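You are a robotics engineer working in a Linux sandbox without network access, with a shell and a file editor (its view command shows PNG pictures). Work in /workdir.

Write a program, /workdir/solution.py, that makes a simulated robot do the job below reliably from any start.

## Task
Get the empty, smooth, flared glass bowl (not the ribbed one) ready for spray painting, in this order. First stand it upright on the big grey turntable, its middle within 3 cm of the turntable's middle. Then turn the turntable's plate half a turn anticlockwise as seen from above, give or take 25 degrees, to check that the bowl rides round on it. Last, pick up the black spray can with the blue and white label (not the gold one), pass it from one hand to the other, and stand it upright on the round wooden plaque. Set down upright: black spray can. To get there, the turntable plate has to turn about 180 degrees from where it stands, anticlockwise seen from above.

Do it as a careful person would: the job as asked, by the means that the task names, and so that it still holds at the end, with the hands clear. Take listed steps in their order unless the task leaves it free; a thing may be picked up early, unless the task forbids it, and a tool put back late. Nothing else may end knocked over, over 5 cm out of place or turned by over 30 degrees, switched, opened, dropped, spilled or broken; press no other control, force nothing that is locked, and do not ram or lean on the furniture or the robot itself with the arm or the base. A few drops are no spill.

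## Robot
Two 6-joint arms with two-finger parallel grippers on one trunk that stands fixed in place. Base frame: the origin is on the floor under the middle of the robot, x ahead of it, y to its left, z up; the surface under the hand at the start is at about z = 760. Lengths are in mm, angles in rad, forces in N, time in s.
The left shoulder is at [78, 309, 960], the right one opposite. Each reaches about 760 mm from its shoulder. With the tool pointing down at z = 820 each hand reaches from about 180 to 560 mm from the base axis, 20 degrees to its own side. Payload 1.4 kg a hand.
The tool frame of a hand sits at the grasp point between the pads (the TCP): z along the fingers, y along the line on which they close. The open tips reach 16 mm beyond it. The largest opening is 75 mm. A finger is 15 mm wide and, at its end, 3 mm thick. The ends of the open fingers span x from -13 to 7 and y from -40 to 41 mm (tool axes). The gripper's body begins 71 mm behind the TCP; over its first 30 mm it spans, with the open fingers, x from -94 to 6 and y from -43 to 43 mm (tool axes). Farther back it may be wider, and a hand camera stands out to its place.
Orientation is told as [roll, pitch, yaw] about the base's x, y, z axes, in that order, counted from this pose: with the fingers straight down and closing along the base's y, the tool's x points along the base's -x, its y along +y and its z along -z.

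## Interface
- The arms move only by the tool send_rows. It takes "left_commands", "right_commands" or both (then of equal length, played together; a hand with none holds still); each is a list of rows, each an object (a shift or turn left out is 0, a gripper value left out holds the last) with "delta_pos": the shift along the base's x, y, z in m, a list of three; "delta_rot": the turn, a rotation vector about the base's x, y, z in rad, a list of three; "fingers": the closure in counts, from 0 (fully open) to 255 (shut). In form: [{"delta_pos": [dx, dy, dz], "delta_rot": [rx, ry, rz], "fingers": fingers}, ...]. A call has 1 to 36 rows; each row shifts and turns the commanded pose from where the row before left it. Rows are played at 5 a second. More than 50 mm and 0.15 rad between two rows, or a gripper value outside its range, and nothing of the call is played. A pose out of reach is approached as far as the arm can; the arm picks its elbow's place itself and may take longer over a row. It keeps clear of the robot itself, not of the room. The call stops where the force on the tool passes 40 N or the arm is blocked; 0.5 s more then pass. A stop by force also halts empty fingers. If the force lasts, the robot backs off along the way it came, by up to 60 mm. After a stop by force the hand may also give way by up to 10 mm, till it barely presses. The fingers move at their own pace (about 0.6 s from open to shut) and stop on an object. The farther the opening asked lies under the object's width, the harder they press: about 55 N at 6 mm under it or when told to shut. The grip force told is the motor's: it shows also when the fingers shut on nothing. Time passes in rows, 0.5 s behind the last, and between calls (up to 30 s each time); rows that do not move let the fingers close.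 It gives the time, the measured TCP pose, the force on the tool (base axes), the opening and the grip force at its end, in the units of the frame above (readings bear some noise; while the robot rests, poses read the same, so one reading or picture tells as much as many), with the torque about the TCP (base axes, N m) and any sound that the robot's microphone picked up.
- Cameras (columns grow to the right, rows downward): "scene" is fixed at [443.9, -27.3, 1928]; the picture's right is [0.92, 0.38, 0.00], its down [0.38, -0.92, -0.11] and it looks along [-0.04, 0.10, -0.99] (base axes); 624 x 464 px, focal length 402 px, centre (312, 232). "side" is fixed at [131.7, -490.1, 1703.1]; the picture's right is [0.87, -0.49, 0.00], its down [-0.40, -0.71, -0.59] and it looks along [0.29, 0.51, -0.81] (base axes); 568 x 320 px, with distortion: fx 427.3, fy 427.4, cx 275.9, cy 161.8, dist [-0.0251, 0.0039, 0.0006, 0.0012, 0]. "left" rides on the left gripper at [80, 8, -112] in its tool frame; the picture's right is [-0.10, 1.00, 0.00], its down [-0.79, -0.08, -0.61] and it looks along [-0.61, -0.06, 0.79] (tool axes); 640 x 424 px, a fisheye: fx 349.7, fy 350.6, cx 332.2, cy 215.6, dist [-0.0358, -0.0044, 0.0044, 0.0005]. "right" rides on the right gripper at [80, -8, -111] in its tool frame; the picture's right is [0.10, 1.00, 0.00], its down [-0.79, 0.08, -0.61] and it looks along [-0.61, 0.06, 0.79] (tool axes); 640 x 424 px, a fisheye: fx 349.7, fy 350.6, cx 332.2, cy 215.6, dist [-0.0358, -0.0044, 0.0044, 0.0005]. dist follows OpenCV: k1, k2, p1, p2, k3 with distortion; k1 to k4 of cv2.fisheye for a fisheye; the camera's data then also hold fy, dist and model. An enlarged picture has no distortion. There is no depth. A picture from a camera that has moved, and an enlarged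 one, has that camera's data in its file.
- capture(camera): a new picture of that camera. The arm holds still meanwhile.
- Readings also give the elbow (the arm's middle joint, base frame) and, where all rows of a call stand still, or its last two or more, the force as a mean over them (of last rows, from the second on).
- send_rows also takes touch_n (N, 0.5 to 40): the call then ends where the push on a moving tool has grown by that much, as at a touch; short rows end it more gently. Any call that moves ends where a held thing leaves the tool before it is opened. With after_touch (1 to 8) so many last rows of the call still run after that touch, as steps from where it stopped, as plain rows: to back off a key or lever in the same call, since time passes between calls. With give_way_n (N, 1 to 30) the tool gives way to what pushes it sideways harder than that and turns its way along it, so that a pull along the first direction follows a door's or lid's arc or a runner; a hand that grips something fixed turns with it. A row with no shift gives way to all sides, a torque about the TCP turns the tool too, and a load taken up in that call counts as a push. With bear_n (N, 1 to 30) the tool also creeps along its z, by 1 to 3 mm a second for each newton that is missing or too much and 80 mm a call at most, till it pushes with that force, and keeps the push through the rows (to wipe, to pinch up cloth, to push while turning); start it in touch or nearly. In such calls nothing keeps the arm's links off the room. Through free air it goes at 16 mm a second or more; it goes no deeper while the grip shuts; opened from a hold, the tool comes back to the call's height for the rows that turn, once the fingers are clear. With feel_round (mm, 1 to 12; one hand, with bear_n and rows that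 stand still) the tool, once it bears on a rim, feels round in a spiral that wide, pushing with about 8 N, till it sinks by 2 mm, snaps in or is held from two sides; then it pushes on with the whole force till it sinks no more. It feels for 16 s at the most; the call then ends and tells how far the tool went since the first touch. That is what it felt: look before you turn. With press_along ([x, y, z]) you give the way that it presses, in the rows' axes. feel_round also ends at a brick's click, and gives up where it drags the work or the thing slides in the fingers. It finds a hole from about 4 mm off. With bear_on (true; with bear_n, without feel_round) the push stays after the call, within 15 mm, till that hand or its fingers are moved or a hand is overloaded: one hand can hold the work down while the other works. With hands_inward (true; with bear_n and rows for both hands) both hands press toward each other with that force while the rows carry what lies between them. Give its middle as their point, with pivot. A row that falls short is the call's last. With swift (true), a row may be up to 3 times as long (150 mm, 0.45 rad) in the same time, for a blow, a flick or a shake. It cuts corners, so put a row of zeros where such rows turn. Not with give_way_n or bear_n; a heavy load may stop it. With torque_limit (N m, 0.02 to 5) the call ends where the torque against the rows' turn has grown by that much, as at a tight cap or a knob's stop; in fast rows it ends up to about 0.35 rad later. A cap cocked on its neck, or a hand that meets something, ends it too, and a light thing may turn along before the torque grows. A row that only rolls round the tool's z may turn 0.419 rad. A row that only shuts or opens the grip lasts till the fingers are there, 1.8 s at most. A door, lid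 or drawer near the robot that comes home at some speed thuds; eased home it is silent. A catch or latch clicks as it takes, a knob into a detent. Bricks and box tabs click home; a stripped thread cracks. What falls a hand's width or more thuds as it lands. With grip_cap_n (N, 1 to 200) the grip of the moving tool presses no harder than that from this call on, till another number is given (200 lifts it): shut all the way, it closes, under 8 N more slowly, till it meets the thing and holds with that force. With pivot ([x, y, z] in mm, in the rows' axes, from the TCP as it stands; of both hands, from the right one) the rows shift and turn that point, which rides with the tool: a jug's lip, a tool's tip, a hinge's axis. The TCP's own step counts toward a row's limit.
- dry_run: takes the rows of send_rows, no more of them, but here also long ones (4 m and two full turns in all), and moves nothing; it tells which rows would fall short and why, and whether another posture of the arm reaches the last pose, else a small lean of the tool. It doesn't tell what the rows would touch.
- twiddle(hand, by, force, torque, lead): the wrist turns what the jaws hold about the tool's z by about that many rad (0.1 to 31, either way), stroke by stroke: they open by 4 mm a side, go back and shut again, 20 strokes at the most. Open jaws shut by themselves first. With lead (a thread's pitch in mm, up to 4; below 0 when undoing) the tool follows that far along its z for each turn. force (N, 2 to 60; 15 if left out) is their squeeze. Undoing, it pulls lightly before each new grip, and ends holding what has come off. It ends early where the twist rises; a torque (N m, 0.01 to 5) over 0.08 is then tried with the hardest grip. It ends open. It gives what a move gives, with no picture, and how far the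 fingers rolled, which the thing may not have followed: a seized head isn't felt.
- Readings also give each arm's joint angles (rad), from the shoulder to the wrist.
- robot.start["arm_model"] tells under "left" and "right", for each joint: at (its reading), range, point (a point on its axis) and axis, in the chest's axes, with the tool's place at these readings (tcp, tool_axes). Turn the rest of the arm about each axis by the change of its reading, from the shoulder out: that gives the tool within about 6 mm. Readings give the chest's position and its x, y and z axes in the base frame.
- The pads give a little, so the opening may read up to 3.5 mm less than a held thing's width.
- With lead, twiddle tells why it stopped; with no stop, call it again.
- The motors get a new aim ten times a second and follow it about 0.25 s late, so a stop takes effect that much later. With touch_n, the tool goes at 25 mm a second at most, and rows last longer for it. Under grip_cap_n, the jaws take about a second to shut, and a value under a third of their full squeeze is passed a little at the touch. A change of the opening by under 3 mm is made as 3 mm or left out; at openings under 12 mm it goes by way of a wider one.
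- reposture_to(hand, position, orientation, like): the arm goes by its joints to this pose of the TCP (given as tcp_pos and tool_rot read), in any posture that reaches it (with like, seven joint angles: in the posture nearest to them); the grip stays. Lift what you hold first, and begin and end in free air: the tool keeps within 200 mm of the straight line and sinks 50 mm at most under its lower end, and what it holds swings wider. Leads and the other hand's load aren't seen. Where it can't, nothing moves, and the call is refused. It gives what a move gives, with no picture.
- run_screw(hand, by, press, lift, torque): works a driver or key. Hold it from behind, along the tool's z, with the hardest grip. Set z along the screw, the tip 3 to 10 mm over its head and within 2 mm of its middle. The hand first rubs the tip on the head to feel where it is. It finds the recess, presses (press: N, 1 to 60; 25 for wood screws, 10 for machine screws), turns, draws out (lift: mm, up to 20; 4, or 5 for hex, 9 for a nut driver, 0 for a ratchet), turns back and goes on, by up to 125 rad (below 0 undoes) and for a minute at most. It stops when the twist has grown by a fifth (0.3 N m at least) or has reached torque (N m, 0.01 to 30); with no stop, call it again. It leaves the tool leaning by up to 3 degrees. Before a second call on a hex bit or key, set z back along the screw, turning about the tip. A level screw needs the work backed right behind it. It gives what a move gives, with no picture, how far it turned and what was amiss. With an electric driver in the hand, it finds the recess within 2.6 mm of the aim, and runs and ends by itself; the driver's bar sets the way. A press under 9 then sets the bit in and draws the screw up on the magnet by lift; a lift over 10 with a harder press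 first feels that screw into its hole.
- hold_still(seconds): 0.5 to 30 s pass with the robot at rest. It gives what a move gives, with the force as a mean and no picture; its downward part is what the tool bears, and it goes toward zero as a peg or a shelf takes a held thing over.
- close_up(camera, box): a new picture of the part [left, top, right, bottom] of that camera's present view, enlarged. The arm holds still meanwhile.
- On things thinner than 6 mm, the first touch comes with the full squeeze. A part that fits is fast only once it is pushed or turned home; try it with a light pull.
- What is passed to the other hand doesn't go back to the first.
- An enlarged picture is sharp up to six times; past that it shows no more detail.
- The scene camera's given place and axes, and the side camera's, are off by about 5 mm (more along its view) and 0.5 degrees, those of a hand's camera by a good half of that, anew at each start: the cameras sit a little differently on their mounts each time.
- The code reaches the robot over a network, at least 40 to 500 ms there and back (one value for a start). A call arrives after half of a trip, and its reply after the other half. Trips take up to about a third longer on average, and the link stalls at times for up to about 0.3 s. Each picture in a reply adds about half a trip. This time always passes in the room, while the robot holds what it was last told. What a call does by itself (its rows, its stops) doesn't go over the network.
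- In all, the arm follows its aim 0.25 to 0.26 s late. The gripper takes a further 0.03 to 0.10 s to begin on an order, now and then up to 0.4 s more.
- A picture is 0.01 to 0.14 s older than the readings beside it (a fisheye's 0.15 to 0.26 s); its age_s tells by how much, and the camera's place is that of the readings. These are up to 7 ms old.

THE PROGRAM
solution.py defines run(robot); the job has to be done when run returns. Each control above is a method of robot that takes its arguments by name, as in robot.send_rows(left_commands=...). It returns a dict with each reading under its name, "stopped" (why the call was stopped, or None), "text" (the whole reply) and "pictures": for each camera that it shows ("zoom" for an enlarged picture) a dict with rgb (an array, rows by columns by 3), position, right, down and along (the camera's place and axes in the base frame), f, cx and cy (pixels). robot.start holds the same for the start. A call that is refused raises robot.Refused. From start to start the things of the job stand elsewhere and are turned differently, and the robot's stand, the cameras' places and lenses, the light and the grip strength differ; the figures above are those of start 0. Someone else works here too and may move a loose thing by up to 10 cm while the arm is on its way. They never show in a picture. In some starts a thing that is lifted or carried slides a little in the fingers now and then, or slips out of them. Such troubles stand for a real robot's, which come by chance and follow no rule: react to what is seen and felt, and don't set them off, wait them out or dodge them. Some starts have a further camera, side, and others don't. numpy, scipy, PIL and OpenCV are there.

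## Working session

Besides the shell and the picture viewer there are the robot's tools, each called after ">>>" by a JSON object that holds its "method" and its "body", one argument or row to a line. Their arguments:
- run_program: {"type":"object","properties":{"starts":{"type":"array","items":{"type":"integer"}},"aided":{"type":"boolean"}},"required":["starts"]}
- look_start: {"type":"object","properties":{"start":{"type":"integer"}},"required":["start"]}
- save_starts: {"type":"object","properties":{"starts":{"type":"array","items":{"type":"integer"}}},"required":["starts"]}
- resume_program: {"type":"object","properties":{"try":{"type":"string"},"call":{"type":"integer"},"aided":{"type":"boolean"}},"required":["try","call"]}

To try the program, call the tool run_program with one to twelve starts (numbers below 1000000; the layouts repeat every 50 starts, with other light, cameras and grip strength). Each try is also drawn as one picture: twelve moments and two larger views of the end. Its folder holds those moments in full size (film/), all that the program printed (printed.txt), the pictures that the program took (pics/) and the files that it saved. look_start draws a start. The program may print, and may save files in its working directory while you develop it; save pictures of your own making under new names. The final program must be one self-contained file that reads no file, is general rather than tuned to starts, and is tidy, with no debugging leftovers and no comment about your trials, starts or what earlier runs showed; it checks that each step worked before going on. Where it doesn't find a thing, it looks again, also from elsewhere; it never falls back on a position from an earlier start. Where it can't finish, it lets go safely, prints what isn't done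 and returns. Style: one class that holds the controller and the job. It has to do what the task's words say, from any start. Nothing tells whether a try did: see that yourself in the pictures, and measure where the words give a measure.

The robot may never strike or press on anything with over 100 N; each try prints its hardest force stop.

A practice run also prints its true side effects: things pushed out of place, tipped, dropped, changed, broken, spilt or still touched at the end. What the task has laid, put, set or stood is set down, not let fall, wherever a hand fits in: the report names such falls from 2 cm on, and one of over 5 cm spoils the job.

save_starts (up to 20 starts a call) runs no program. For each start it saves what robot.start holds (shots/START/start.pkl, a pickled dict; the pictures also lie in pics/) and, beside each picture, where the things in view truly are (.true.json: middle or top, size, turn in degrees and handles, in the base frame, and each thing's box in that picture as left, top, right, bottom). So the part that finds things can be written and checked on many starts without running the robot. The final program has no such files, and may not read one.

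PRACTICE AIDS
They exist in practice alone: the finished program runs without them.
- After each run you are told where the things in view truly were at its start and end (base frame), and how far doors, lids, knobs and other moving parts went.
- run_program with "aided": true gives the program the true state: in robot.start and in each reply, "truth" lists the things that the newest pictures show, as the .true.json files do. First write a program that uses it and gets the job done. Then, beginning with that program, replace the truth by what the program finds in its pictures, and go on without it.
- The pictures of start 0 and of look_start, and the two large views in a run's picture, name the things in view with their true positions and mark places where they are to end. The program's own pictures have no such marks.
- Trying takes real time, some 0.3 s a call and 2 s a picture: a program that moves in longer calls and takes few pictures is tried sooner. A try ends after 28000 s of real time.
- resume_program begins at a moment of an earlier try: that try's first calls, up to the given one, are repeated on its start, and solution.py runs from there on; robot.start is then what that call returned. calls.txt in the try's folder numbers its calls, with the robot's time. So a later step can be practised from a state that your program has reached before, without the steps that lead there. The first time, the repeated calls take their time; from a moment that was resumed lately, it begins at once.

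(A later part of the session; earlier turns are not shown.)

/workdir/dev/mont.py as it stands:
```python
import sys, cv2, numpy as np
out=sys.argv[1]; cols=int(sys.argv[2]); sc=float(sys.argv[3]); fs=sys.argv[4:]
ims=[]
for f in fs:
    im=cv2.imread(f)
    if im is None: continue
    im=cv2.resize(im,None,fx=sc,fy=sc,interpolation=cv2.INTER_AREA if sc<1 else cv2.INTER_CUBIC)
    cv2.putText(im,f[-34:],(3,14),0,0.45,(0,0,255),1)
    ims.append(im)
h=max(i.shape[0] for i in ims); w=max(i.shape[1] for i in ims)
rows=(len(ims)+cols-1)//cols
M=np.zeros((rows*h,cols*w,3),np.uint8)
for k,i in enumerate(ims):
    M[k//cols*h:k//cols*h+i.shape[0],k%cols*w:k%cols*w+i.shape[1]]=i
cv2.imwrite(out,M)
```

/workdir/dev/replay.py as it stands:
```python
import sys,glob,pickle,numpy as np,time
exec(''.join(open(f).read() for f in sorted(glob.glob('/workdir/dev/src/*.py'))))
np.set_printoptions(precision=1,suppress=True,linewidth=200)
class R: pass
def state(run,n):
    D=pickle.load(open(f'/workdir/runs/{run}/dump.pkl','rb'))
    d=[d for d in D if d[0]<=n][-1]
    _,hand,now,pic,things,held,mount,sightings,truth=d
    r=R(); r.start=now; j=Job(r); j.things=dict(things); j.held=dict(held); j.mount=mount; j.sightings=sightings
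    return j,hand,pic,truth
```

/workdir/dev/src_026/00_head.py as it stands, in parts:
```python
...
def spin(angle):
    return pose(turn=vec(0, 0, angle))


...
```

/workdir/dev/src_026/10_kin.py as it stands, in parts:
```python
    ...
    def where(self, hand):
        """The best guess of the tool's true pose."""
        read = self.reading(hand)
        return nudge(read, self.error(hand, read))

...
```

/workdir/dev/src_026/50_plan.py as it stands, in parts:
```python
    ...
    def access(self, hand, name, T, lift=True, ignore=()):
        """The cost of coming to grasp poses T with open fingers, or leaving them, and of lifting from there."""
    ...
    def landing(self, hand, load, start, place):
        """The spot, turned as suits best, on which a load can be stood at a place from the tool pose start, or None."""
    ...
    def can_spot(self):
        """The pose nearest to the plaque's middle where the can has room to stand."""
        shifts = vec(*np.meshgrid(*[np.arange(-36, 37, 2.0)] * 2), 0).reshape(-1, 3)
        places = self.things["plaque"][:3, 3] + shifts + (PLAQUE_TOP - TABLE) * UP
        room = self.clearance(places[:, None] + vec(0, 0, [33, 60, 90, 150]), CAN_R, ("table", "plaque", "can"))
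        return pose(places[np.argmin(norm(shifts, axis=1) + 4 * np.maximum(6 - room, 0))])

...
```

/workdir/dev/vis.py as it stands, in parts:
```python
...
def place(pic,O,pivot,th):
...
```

```bash
cd /workdir; python3 dev/mont.py tmp/m80b.png 2 1 runs/034_start80/pics/086_zoom.png runs/034_start80/pics/087_zoom.png runs/034_start80/v074.jpg runs/034_start80/pics/011_zoom.png; grep -h 'SIGHT' <(grep -h -A8 LEAVE_CAN runs/034*/log.txt) | cut -c1-100
```

```text
#229 t414 SIGHT left can sup 0.65 change [ 0.5 -0.3 -0.5] [0.2 0.4 0.2] err [ 4.2  8.8 -4. ] [1.9 0.
#232 t418 SIGHT left can sup 0.76 change [-0.4 -0.7 -0.2] [ 0.1  0.1 -0.1] err [ 3.4  8.2 -4. ] [ 1.
#261 t458 SIGHT right can sup 0.81 change [-0.6 -3.8 -1.2] [-0.2 -0.3  0.3] err [-0.6 -0.7 -1. ] [-1
#266 t464 SIGHT right can sup 0.87 change [-0.2  1.5 -0.2] [-0.   0.1  0.2] err [-0.9  0.7 -1.4] [-1
#168 t333 SIGHT left can sup 0.88 change [ 1.5 -0.6  2.5] [-0.6 -0.1  0.3] err [-11.1 -18.8  24. ] [
#173 t339 SIGHT left can sup 0.87 change [-0.4 -1.4  0.3] [-0.1 -0.  -0.1] err [-11.6 -20.3  23.5] [
#203 t383 SIGHT right can sup 0.41 REJECTED change [0. 0. 0.] [0. 0. 0.] err [ -5.5 -12.3   1.4] [-0
#206 t387 SIGHT right can sup 0.43 change [-2.  -0.9  5.9] [ 0.8  0.9 -0.1] err [ -7.8 -12.8   6.8] 
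#178 t334 SIGHT left can sup 0.74 change [ 1.6 -2.   2.5] [0.6 0.1 0.1] err [ 2.3 -6.7  1. ] [1.6 1.
#183 t340 SIGHT left can sup 0.71 change [-1.  -1.3 -0. ] [ 0.1  0.  -0. ] err [ 1.1 -8.1  1. ] [1.7
#215 t380 SIGHT right can sup 0.79 change [-0.6 -4.6 -0.6] [ 0.1 -0.5  0.4] err [  1.8 -13.   -1.7] 
#220 t385 SIGHT right can sup 0.78 change [-0.5  1.  -0.3] [0.1 0.1 0.2] err [  1.3 -11.9  -1.9] [-0
#184 t335 SIGHT left can sup 0.82 change [-0.9 -0.4  2.3] [-0.   0.4 -0. ] err [ 6.3  3.1 -6.3] [ 1.
#188 t339 SIGHT left can sup 0.77 change [-0.  -0.8  0.4] [ 0.3 -1.   0. ] err [ 5.9  2.3 -5.5] [ 1.
#213 t374 SIGHT right can sup 0.83 change [ 2.3  0.2 -2.5] [-0.   0.3 -0. ] err [ 14.1  -6.8 -17.6] 
#218 t379 SIGHT right can sup 0.83 change [-0.7 -0.3 -0.6] [0.1 0.1 0. ] err [ 13.1  -6.6 -18.1] [-2
#185 t358 SIGHT left can sup 0.92 change [ 0.8  1.1 -0. ] [ 0.2 -0.3 -0.3] err [ 3.9  4.7 -4.9] [ 0.
#190 t364 SIGHT left can sup 0.67 change [-0.1 -1.2  0. ] [-0.2 -0.4 -0.1] err [ 3.8  3.3 -4.4] [ 0.
#218 t405 SIGHT right can sup 0.49 REJECTED change [ 0.1  0.  -0. ] [-0.  -0.   0.1] err [-2.5  2.4 
#221 t409 SIGHT right can sup 0.83 REJECTED change [-0.  0. -0.] [0.1 0.  0.1] err [-2.5  2.2 -3.6] 
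#266 t469 SIGHT right can sup 0.86 change [2.1 2.  0.5] [-0.2  0.2 -0.1] err [ 2.7  1.9 -1. ] [ 0.5 
#271 t475 SIGHT right can sup 0.88 change [-0.3  0.7 -0.3] [-0.   0.1 -0.1] err [ 2.3  2.1 -1.3] [ 0
#176 t407 SIGHT left can sup 0.72 change [ 0.8 -0.4 -0.3] [ 0.1 -0.5  0.2] err [-1.7  1.9 -4.6] [ 1.
#179 t412 SIGHT left can sup 0.76 change [-0.7 -0.6 -0. ] [-0.   0.1 -0. ] err [-2.3  1.3 -4.7] [ 1.
#210 t467 SIGHT right can sup 0.79 change [0.5 1.5 2.8] [-0.5  0.4  0.2] err [-8.5  1.7 -5.6] [-1.3 
#215 t474 SIGHT right can sup 0.87 change [0.3 0.4 0.4] [-0.2 -0.2  0.2] err [-8.7  2.3 -5.1] [-1.3 
#180 t380 SIGHT right can sup 0.88 change [-0.7 -0.5 -0.6] [ 0.3  0.3 -0.1] err [  6.1  -6.7 -14.6] 
#183 t385 SIGHT right can sup 0.89 change [-0.4 -0.1 -0.9] [0.1 0.1 0. ] err [  5.6  -6.7 -15.4] [-1
#209 t426 SIGHT left can sup 0.86 change [ 4.9  5.  -0.3] [-0.1 -0.3 -0.5] err [-6.3 -0.9 -7. ] [ 0.
#214 t433 SIGHT left can sup 0.78 change [-0.8 -0.6  0.2] [-0.   0.3 -0.6] err [-7.1 -1.3 -6.9] [ 0.
#186 t351 SIGHT left can sup 0.76 change [ 3.6 -0.4  1.3] [ 0.1  0.5 -0.2] err [ 5.5  8.2 10.3] [-2.
#191 t356 SIGHT left can sup 0.65 change [-0.7 -0.5  0.1] [0.  0.2 0. ] err [ 4.6  7.5 10. ] [-2.  -
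#213 t394 SIGHT right can sup 0.69 REJECTED change [ 0.1 -0.  -0. ] [ 0. -0.  0.] err [10.2 13.8 -2.
#218 t400 SIGHT right can sup 0.65 change [ 2.7 -3.6 -2.8] [0.5 0.5 0.6] err [13.4  9.8 -5.3] [-0.1 
#281 t509 SIGHT left can sup 0.77 change [ 1.9 -3.1  0.2] [-0.1 -0.6 -0.1] err [-5.1 -2.8  9.6] [-0.
#286 t515 SIGHT left can sup 0.61 change [-0.7 -0.9  0.9] [ 0.2  0.4 -0.1] err [-5.6 -3.6  9.7] [-0.
#312 t572 SIGHT right can sup 0.71 change [0.5 2.2 1.2] [-0.1  0.6  0.2] err [ 10.9   0.2 -11.5] [-3
#317 t578 SIGHT right can sup 0.70 change [-1.6  1.9  0.3] [0.  0.  0.2] err [  9.2   1.9 -10.6] [-2
#366 t657 SIGHT right can sup 0.72 change [ 1.9  1.7 -2.6] [-0.4  0.6 -0. ] err [ 16.4   0.8 -10.4] 
#371 t663 SIGHT right can sup 0.71 change [-0.3 -0.   0.5] [-0.1  0.3 -0.1] err [16.2  0.3 -7.6] [-7
```

View /workdir/tmp/m80b.png

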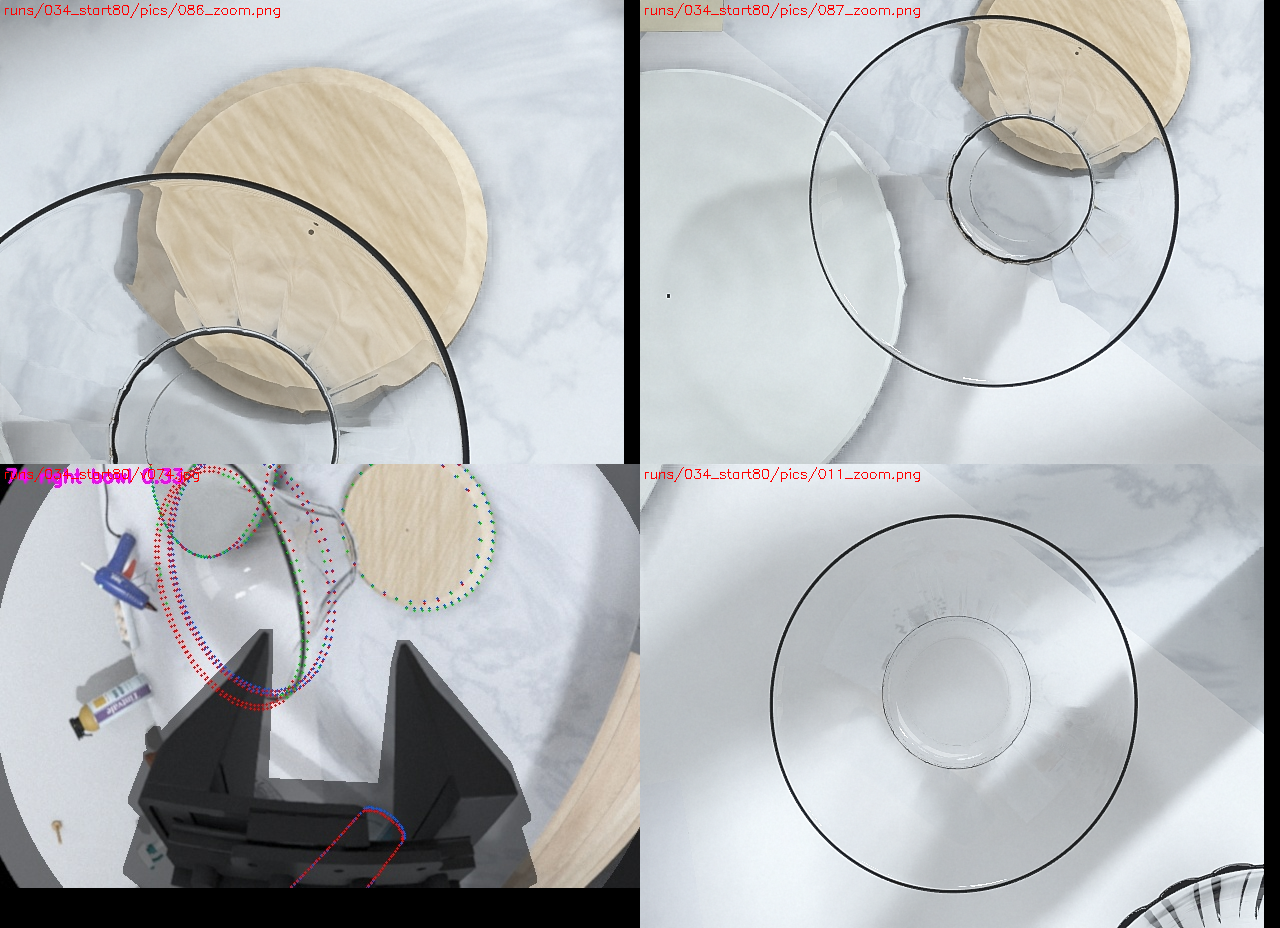

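```bash
cd /workdir; sed -n '/^#20[0-9] /,/^#23[0-2] /p' runs/034_start127/log.txt | cut -c1-190 | head -48; cat > dev/t31.py <<'EOF'
exec(open('/workdir/dev/replay.py').read())
import json
np.set_printoptions(precision=2,suppress=True,linewidth=200)
def raw(run,stem):
    d=json.load(open(f'/workdir/runs/{run}/pics/{stem}.json')); print(list(d)) if 0 else 0
    return d
for run,n in (('034_start130',196),('034_start55',292)):
  for sh in (-10,0,10,20):
    j,hand,pic,truth=state(run,n); j.slab=j.slab+[sh,0,0]
    load=j.held[hand]; start=j.where(hand); place=j.can_spot()
    G=place@spin(np.arange(72)*pi/36)@inv(load[1])
    a=j.access(hand,'can',G,ignore=('plate','plaque'))
    print(run,sh,{i*5:round(v,1) for i,v in enumerate(a) if v<99},j.landing(hand,load,start,place) is not None)
EOF
python3 dev/t31.py; cat runs/034_start80/pics/087_zoom.json; cat dev/lib.py; cat dev/h_topple2.py
```

```text
#200 t383   r 12r  at [ 429.   -4. 1008.] miss [ 0.   0.  -6.3] [-0.6  0.7  0.2] B5.5/6.4 F [ 3.  0. -5.] w 37.2  
#202 t384 LOAD right can sup 0.90 change [-2.4 11.5 -0.4] [ 4.6  1.  -0. ] | vs true [ 1.5  6.7 -0.7] tilt 4.5/4 z788.0 dyaw 0
#203 t387   r 8r  at [ 426.    1. 1015.] miss [-1.3 -0.3  0.2] [0.6 0.1 0.2] B5.5/4.4 F [-2.  0. -6.] w 37.2  
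#204 t390   r 11r  at [ 459.  -74. 1017.] miss [ 1.1 -1.8 -3.8] [-1.   0.5  0.1] B5.5/7.3 F [-2.  0. -7.] w 37.2  
#206 t391 SIGHT right plaque sup 0.00 REJECTED change [0.  0.  0.1] [-0.  0.  0.] err [-2.2  2.4 -3.5] [ 1.3 -5.7  0.7] | vs true [0.8 2.3 0. ] tilt 0.0/0 z760.0
#208 t391 INSPECT plaque sup 0.94 at [454.7 -75.6 760. ] | vs true [0.7 2.4 0. ] tilt 0.0/0 z760.0
#208 t391 SET_DOWN right 
#210 t393 LOAD right can sup 0.83 change [-0.4  2.1  0.1] [ 0.6  0.2 -0. ] | vs true [ 1.4  6.2 -2.7] tilt 0.9/6 z797.0 dyaw 0
#211 t394   r 2r  at [ 458.  -72. 1003.] miss [ 0.9 -0.3  0.9] [ 0.2 -0.1 -0. ] B5.5/6.6 F [ 6. -1. -3.] w 37.2  
#212 t397   r 10r  at [457. -71. 991.] miss [-0.9  0.3  1. ] [ 0.1 -0.3 -0. ] B5.5/6.2 F [ 2. -1. -3.] w 37.2  
#212 t397 LET_GO right
#212 t397 RELAX right
#213 t399   r 5r  at [457. -73. 990.] moved [-0.1 -1.6 -1.8] [-0.3  0.4 -0.3] B0.0/0.5 F [-3.  0. -2.] w 37.2  
#213 t399 RELAX right
#214 t400   r 5r  at [458. -73. 989.] moved [ 0.4  0.1 -0.1] [-0.1  0.1  0.1] B0.0/0.3 F [-6. -0. -2.] w 37.2  
#215 t402   r 5r f0 at [458. -72. 990.] moved [0.  0.2 0.1] [0. 0. 0.] B0.0/0.3 F [-6.  0. -2.] w 74.9  
#216 t404   r 5r  at [458. -72. 990.] miss [0.  0.  0.1] [0. 0. 0.] B0.0/0.3 F [-5.  1. -1.] w 74.9  
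#216 t404 LEAVE_CAN right [455.  -70.3 986. ]z[ 0.1  9.  -4.3]
#218 t405 SIGHT right can sup 0.49 REJECTED change [ 0.1  0.  -0. ] [-0.  -0.   0.1] err [-2.5  2.4 -3.5] [ 1.3 -5.7  0.7] | vs true [ 4.5 17.4 -0.5] tilt 0.0/0 z772.0 dyaw 1
#219 t408   r 9r  at [460. -88. 995.] miss [ 3.2 -0.4 -1.1] [-0.4 -0.4 -0.3] B0.0/1.0 F [-0.  0. -1.] w 74.9  
#221 t409 SIGHT right can sup 0.83 REJECTED change [-0.  0. -0.] [0.1 0.  0.1] err [-2.5  2.2 -3.6] [ 1.1 -5.7  0.7] | vs true [ 4.5 17.4 -0.5] tilt 0.0/0 z772.0 dyaw 1
#222 t410   r 1r  at [458. -86. 996.] miss [ 0.7  0.9 -0.2] [ 0.1 -0.1  0.1] B0.0/0.4 F [ 2.  1. -0.] w 74.9  
#223 t413   r 12r  at [ 455. -128. 1016.] miss [-0.7 -0.9  0.2] [-0.5 -0.3  0. ] B0.0/1.3 F [-6.  2. -1.] w 74.9  
#223 t413 ANCHOR30 right [0.5 0.4 0. ] [ 0.9  0.5 -0. ] 0.15
#224 t420   r 31r  at [ 155. -537. 1110.] miss [2.4 0.5 2.2] [-0.4 -0.1  0.1] B0.0/-0.7 F [-0. -1.  3.] w 74.9  
#224 t420 ANCHOR11 right [-4.4  1.6 -2.2] [ 0.5  0.2 -0.6] 0.56
#224 t420 SURVEY
#226 t420 INSPECT plate sup 0.71 at [ 630.4 -140.8  786. ] | vs true [ 2.4  1.2 -0. ] tilt 0.0/None z0
#227 t420 INSPECT can sup 0.78 at [450.5 -94.5 772. ] | vs true [ 0.5  0.5 -0.5] tilt 0.0/0 z772.0 dyaw -2
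#228 t420 INSPECT plaque sup 0.91 at [454.7 -75.8 760. ] | vs true [0.7 2.2 0. ] tilt 0.0/0 z760.0
#229 t420 INSPECT bowl sup 0.82 at [ 632.8 -137.3  786. ] | vs true [1.8 0.7 0. ] tilt 0.0/0 z786.0
#230 t420 TURN 181.3 true 181.1 left 1
034_start130 -10 {160: np.float64(0.6), 165: np.float64(0.7), 170: np.float64(0.7), 290: np.float64(6.6), 295: np.float64(0.6), 300: np.float64(3.7)} True
034_start130 0 {160: np.float64(0.6), 165: np.float64(0.7), 170: np.float64(0.7), 290: np.float64(6.6), 295: np.float64(0.6), 300: np.float64(3.7)} True
034_start130 10 {160: np.float64(0.6), 165: np.float64(0.7), 170: np.float64(0.7), 290: np.float64(6.6), 295: np.float64(0.6), 300: np.float64(3.7)} True
034_start130 20 {160: np.float64(0.6), 165: np.float64(0.7), 170: np.float64(0.7), 290: np.float64(6.6), 295: np.float64(0.6), 300: np.float64(3.7)} True
034_start55 -10 {165: np.float64(3.2), 170: np.float64(1.7), 175: np.float64(0.8), 180: np.float64(1.1), 185: np.float64(6.0), 295: np.float64(1.9), 300: np.float64(2.6)} True
034_start55 0 {165: np.float64(3.3), 170: np.float64(1.7), 175: np.float64(1.4), 180: np.float64(1.7), 185: np.float64(6.0), 295: np.float64(1.9), 300: np.float64(2.6)} True
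034_start55 10 {165: np.float64(3.3), 170: np.float64(2.0), 175: np.float64(2.2), 180: np.float64(2.3), 185: np.float64(6.0), 295: np.float64(1.9), 300: np.float64(2.6)} True
034_start55 20 {165: np.float64(3.3), 170: np.float64(3.4), 175: np.float64(3.5), 180: np.float64(3.3), 185: np.float64(6.0), 295: np.float64(1.9), 300: np.float64(2.6)} True
{"position": [535.4, 145.1, 1889.0], "right": [-0.6082, 0.7938, 0.0], "down": [0.7777, 0.5959, -0.2], "along": [-0.1587, -0.1216, -0.9798], "f": 2151.9, "cx": 593.8, "cy": 79.1, "age_s": 0.118}import numpy as np, cv2, json, pickle, glob
from scipy.spatial.transform import Rotation as Rot
DOWN=np.diag([-1.,1.,-1.])
SIDE={'left':1.,'right':-1.}
def tool_R(rpy): return Rot.from_euler('xyz',rpy).as_matrix()@DOWN
def rpy_of(R): return Rot.from_matrix(R@DOWN).as_euler('xyz')
def rv(v): return Rot.from_rotvec(v).as_matrix()
def unit(v): v=np.asarray(v,float); return v/np.linalg.norm(v,axis=-1,keepdims=True)
L1,L2A,L2B,L3,L4,OFF=264.,245.,60.,73.8,166.4,44.1
L2=np.hypot(L2A,L2B); A2=np.arctan2(L2B,L2A)
LO=np.array([-2.583,-1.536,0.035,-1.536,-1.536,-2.059]); HI=np.array([2.583,2.059,3.054,1.536,1.536,2.059])
def canon(hand,q):
    s=SIDE[hand]
    return np.array([-s*q[0],q[1],q[3],q[4],s*(q[5]-np.pi/2),-s*q[6]])
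def uncanon(hand,c):
    s=SIDE[hand]
    return [-s*c[0],c[1],0.,c[2],c[3],s*c[4]+np.pi/2,-s*c[5]]
def fk(hand,c):
    c=np.asarray(c,float); y,a,b,w,t,r=np.moveaxis(c,-1,0)
    e=np.stack([np.cos(y),np.sin(y),0*y],-1); n=np.stack([-np.sin(y),np.cos(y),0*y],-1); up=np.array([0,0,1.])
    D=lambda an: np.sin(an)[...,None]*e+np.cos(an)[...,None]*up
    sh=np.array([60,300*SIDE[hand],960.])+20*e
    el=sh+L1*D(a); wr=el+L2*D(a+b-A2); d=D(a+b+w); C=wr+L3*d
    z=np.cos(t)[...,None]*d+np.sin(t)[...,None]*n
    x0=D(a+b+w+np.pi/2); y0=np.cross(z,x0)
    x=np.cos(r)[...,None]*x0+np.sin(r)[...,None]*y0
    R=np.stack([x,np.cross(z,x),z],-1)
    return C+L4*z+OFF*x,R,(sh,el,wr,C,x0,n)
def ik(hand,p,R):
    p=np.asarray(p,float); x=R[...,0]; z=R[...,2]
    C=p-L4*z-OFF*x-np.array([60,300*SIDE[hand],960.])
    y=np.arctan2(C[...,1],C[...,0]); cy,sy=np.cos(y),np.sin(y)
    t=np.arcsin(np.clip(-sy*z[...,0]+cy*z[...,1],-1,1))
    pit=np.arctan2(cy*z[...,0]+sy*z[...,1],z[...,2])%(2*np.pi)
    u=np.hypot(C[...,0],C[...,1])-20-L3*np.sin(pit); v=C[...,2]-L3*np.cos(pit)
    d=np.hypot(u,v); k=(d*d-L1*L1-L2*L2)/(2*L1*L2); g=np.arccos(np.clip(k,-1,1))
    a=np.arctan2(u,v)-np.arctan2(L2*np.sin(g),L1+L2*np.cos(g)); b=g+A2
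    x0=np.stack([np.cos(pit)*cy,np.cos(pit)*sy,-np.sin(pit)],-1); y0=np.cross(z,x0)
    r=np.arctan2((x*y0).sum(-1),(x*x0).sum(-1))
    c=np.stack([y,a,b,pit-a-b,t,r],-1)
    m=np.minimum(c-LO,HI-c).min(-1)
    return c,np.minimum(m,(L1+L2-d)/100)
def project(p,X):
    d=np.asarray(X,float)-p['position']; x,y,z=d@p['right'],d@p['down'],d@p['along']
    fy=p.get('fy',p['f'])
    if p.get('model')=='fisheye':
        r=np.hypot(x,y)+1e-9; th=np.arctan2(r,z); k=p['dist']; t2=th*th
        s=th*(1+t2*(k[0]+t2*(k[1]+t2*(k[2]+t2*k[3]))))/r; x,y=x*s,y*s
    else:
        x,y=x/z,y/z
        if 'dist' in p:
            k1,k2,p1,p2,k3=p['dist']; r2=x*x+y*y; s=1+r2*(k1+r2*(k2+r2*k3))
            x,y=x*s+2*p1*x*y+p2*(r2+2*x*x),y*s+p1*(r2+2*y*y)+2*p2*x*y
    return np.stack([p['cx']+p['f']*x,p['cy']+fy*y],-1)
def rays(p,uv):
    uv=np.asarray(uv,float); K=np.array([[p['f'],0,p['cx']],[0,p.get('fy',p['f']),p['cy']],[0,0,1]])
    a=uv.reshape(-1,1,2)
    if p.get('model')=='fisheye': n=cv2.fisheye.undistortPoints(a,K,np.array(p['dist'],float))
    else: n=cv2.undistortPoints(a,K,np.array(p.get('dist',[0,0,0,0,0]),float))
    n=n.reshape(uv.shape)
    return unit(n[...,:1]*p['right']+n[...,1:]*p['down']+p['along'])
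def on_plane(p,uv,z):
    d=rays(p,uv); return p['position']+d*((z-p['position'][2])/d[...,2])[...,None]
def load_pic(f):
    p=json.load(open(f[:-4]+'.json'))
    for k in ('position','right','down','along'): p[k]=np.array(p[k])
    p['rgb']=cv2.imread(f)[:,:,::-1].copy(); return p
def start(s): return pickle.load(open(f'/workdir/shots/{s}/start.pkl','rb'))
def truth(s):
    T={}
    for f in glob.glob(f'/workdir/shots/{s}/pics/*.true.json'):
        for t in json.load(open(f))['things']: T[t['name']]=t
    return T
def circle(c,r,n=90):
    a=np.arange(n)*2*np.pi/n
    return np.array(c,float)+r*np.stack([np.cos(a),np.sin(a),0*a],-1)
def dots(im,pic,X,col=(255,0,0),sc=1,rad=1):
    X=np.asarray(X,float).reshape(-1,3)
    X=X[unit(X-pic['position'])@pic['along']>0.2]
    for u,v in project(pic,X):
        if abs(u)<5000 and abs(v)<5000: cv2.circle(im,(int(round((u*sc-.5)*16)),int(round((v*sc-.5)*16))),int(rad*16),col,-1,cv2.LINE_AA,4)
def mont(ims,cols,out):
    h=max(i.shape[0] for i in ims); w=max(i.shape[1] for i in ims); rows=(len(ims)+cols-1)//cols
    M=np.zeros((rows*h,cols*w,3),np.uint8)
    for k,i in enumerate(ims):
        if i.ndim==2: i=np.dstack([i]*3)
        M[k//cols*h:k//cols*h+i.shape[0],k%cols*w:k%cols*w+i.shape[1]]=i
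    cv2.imwrite('/workdir/tmp/'+out,M[:,:,::-1])
def rect(pic,o,ex,ey,nx,ny,res):
    gx,gy=np.meshgrid((np.arange(nx)-(nx-1)/2)*res,(np.arange(ny)-(ny-1)/2)*res)
    X=np.array(o,float)+gx[...,None]*np.array(ex,float)+gy[...,None]*np.array(ey,float)
    uv=(project(pic,X)-.5).astype(np.float32)
    return cv2.remap(pic['rgb'],uv[...,0],uv[...,1],cv2.INTER_CUBIC)
def grid(im,res,step=10,gam=1):
    im=(255*(im/255.)**gam).astype(np.uint8); h,w=im.shape[:2]; ov=im.copy()
    for k in range(-40,41):
        x=int(round((w-1)/2+k*step/res)); y=int(round((h-1)/2+k*step/res)); c=(255,0,0) if k%5==0 else (0,200,0)
        cv2.line(ov,(x,0),(x,h),c,1); cv2.line(ov,(0,y),(w,y),c,1)
    return cv2.addWeighted(im,.75,ov,.25,0)
def hand_balls(gap):
    g=gap/2; B=[]
    for s in (1,-1):
        for x,y,z,r in ((0,1.5,12,5),(-3,3,3,7),(-1,5,-9,7),(-14,5,-8,7),(-3,9,-24,10),(-18,9,-22,10),(-32,9,-24,9),(-6,15,-43,14),(-28,15,-42,14),(-52,14,-46,13),(-6,17,-58,14),(-32,17,-58,14),(-58,15,-60,14),(-84,13,-60,14)):
            B.append((x,s*(g+y),z,r))
    for x in (-8,-32,-56,-84):
        for y in (-33,-11,11,33): B.append((x,y,-76,15))
    B+=[(-84,0,-98,18),(-44,0,-105,32),(-44,0,-135,32),(-44,0,-165,33),(-44,0,-190,32),(5,0,-123,10),(30,0,-123,10),(55,0,-123,11),(88,0,-122,20)]
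    return np.array(B,float)
def arm_balls(hand,c,gap=75.):
    p,R,(sh,el,wr,C,x0,n)=fk(hand,c); B=hand_balls(gap)
    X=p[...,None,:]+np.einsum('...ij,kj->...ki',R,B[:,:3])
    up=np.cross(wr-el,n)/L2
    pts=[C-62*x0,C-30*x0+.5*(wr-C),wr]+[el+t*(wr-el)+up*k for t,k in ((0,0),(.12,35),(.3,38),(.48,28),(.66,18),(.84,8))]+[sh+t*(el-sh) for t in (0,.2,.4,.6,.8)]
    rad=[44,42,46,48,46,38,36,36,38,46,38,36,36,38]
    return np.concatenate([X,np.stack(pts,-2)],-2),np.concatenate([B[:,3],rad])
def draw_balls(im,pic,X,r,col=(255,0,0)):
    for x,q in zip(X,r):
        d=(x-pic['position'])@pic['along']
        if d<30: continue
        u,v=project(pic,x); cv2.circle(im,(int(u),int(v)),int(q*pic['f']/d),col,1)
def clearance(X,r,cyl):
    d=X[...,2]-760-r
    q=np.abs(X-[41.5,0,826.5])-[121.5,430,33.5]
    d=np.minimum(d,np.linalg.norm(np.maximum(q,0),axis=-1)-r)
    d=np.minimum(d,np.hypot(X[...,0],X[...,1])-40-r)
    for x,y,R,top in cyl:
        a=np.hypot(X[...,0]-x,X[...,1]-y)-R; b=X[...,2]-top
        d=np.minimum(d,np.hypot(np.maximum(a,0),np.maximum(b,0))+np.minimum(np.maximum(a,b),0)-r)
    return d.min(-1)
_Dev=Dev
class Dev(_Dev):
    toppled=False
    def bring(s,hand,spot):
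        super().bring(hand,spot)
        if s.toppled or inv(s.held[hand][1])[2,3]<190: return
        s.toppled=True; T=s.load_pose(hand); rng=np.random.default_rng(int(abs(s.now['time_s'])*100))
        best=None
        for a in rng.random(12)*2*pi:
            d=vec(np.cos(a),np.sin(a),0)
            tilted=nudge(T,np.r_[0,0,-12,np.cross(UP,d)*0.42]); goal=tilted@inv(s.held[hand][1])
            flat=vec(*T[:2,3],TABLE+CAN_R)+np.arange(40,270,20)[:,None]*d
            r=min(float(s.room(hand,goal,ignore=('can','table'))),s.clearance(flat,CAN_R,('table','can','plaque'))+10,8,(flat[:,0].min()-300)/5)
            if best is None or r>best[0]: best=(r,goal,a)
        s.log('TOPPLE',best[0],np.degrees(best[2]))
        s.glide(hand,best[1],8); s.set_gap(hand,OPEN_GAP); s.pause(hand,5)
```

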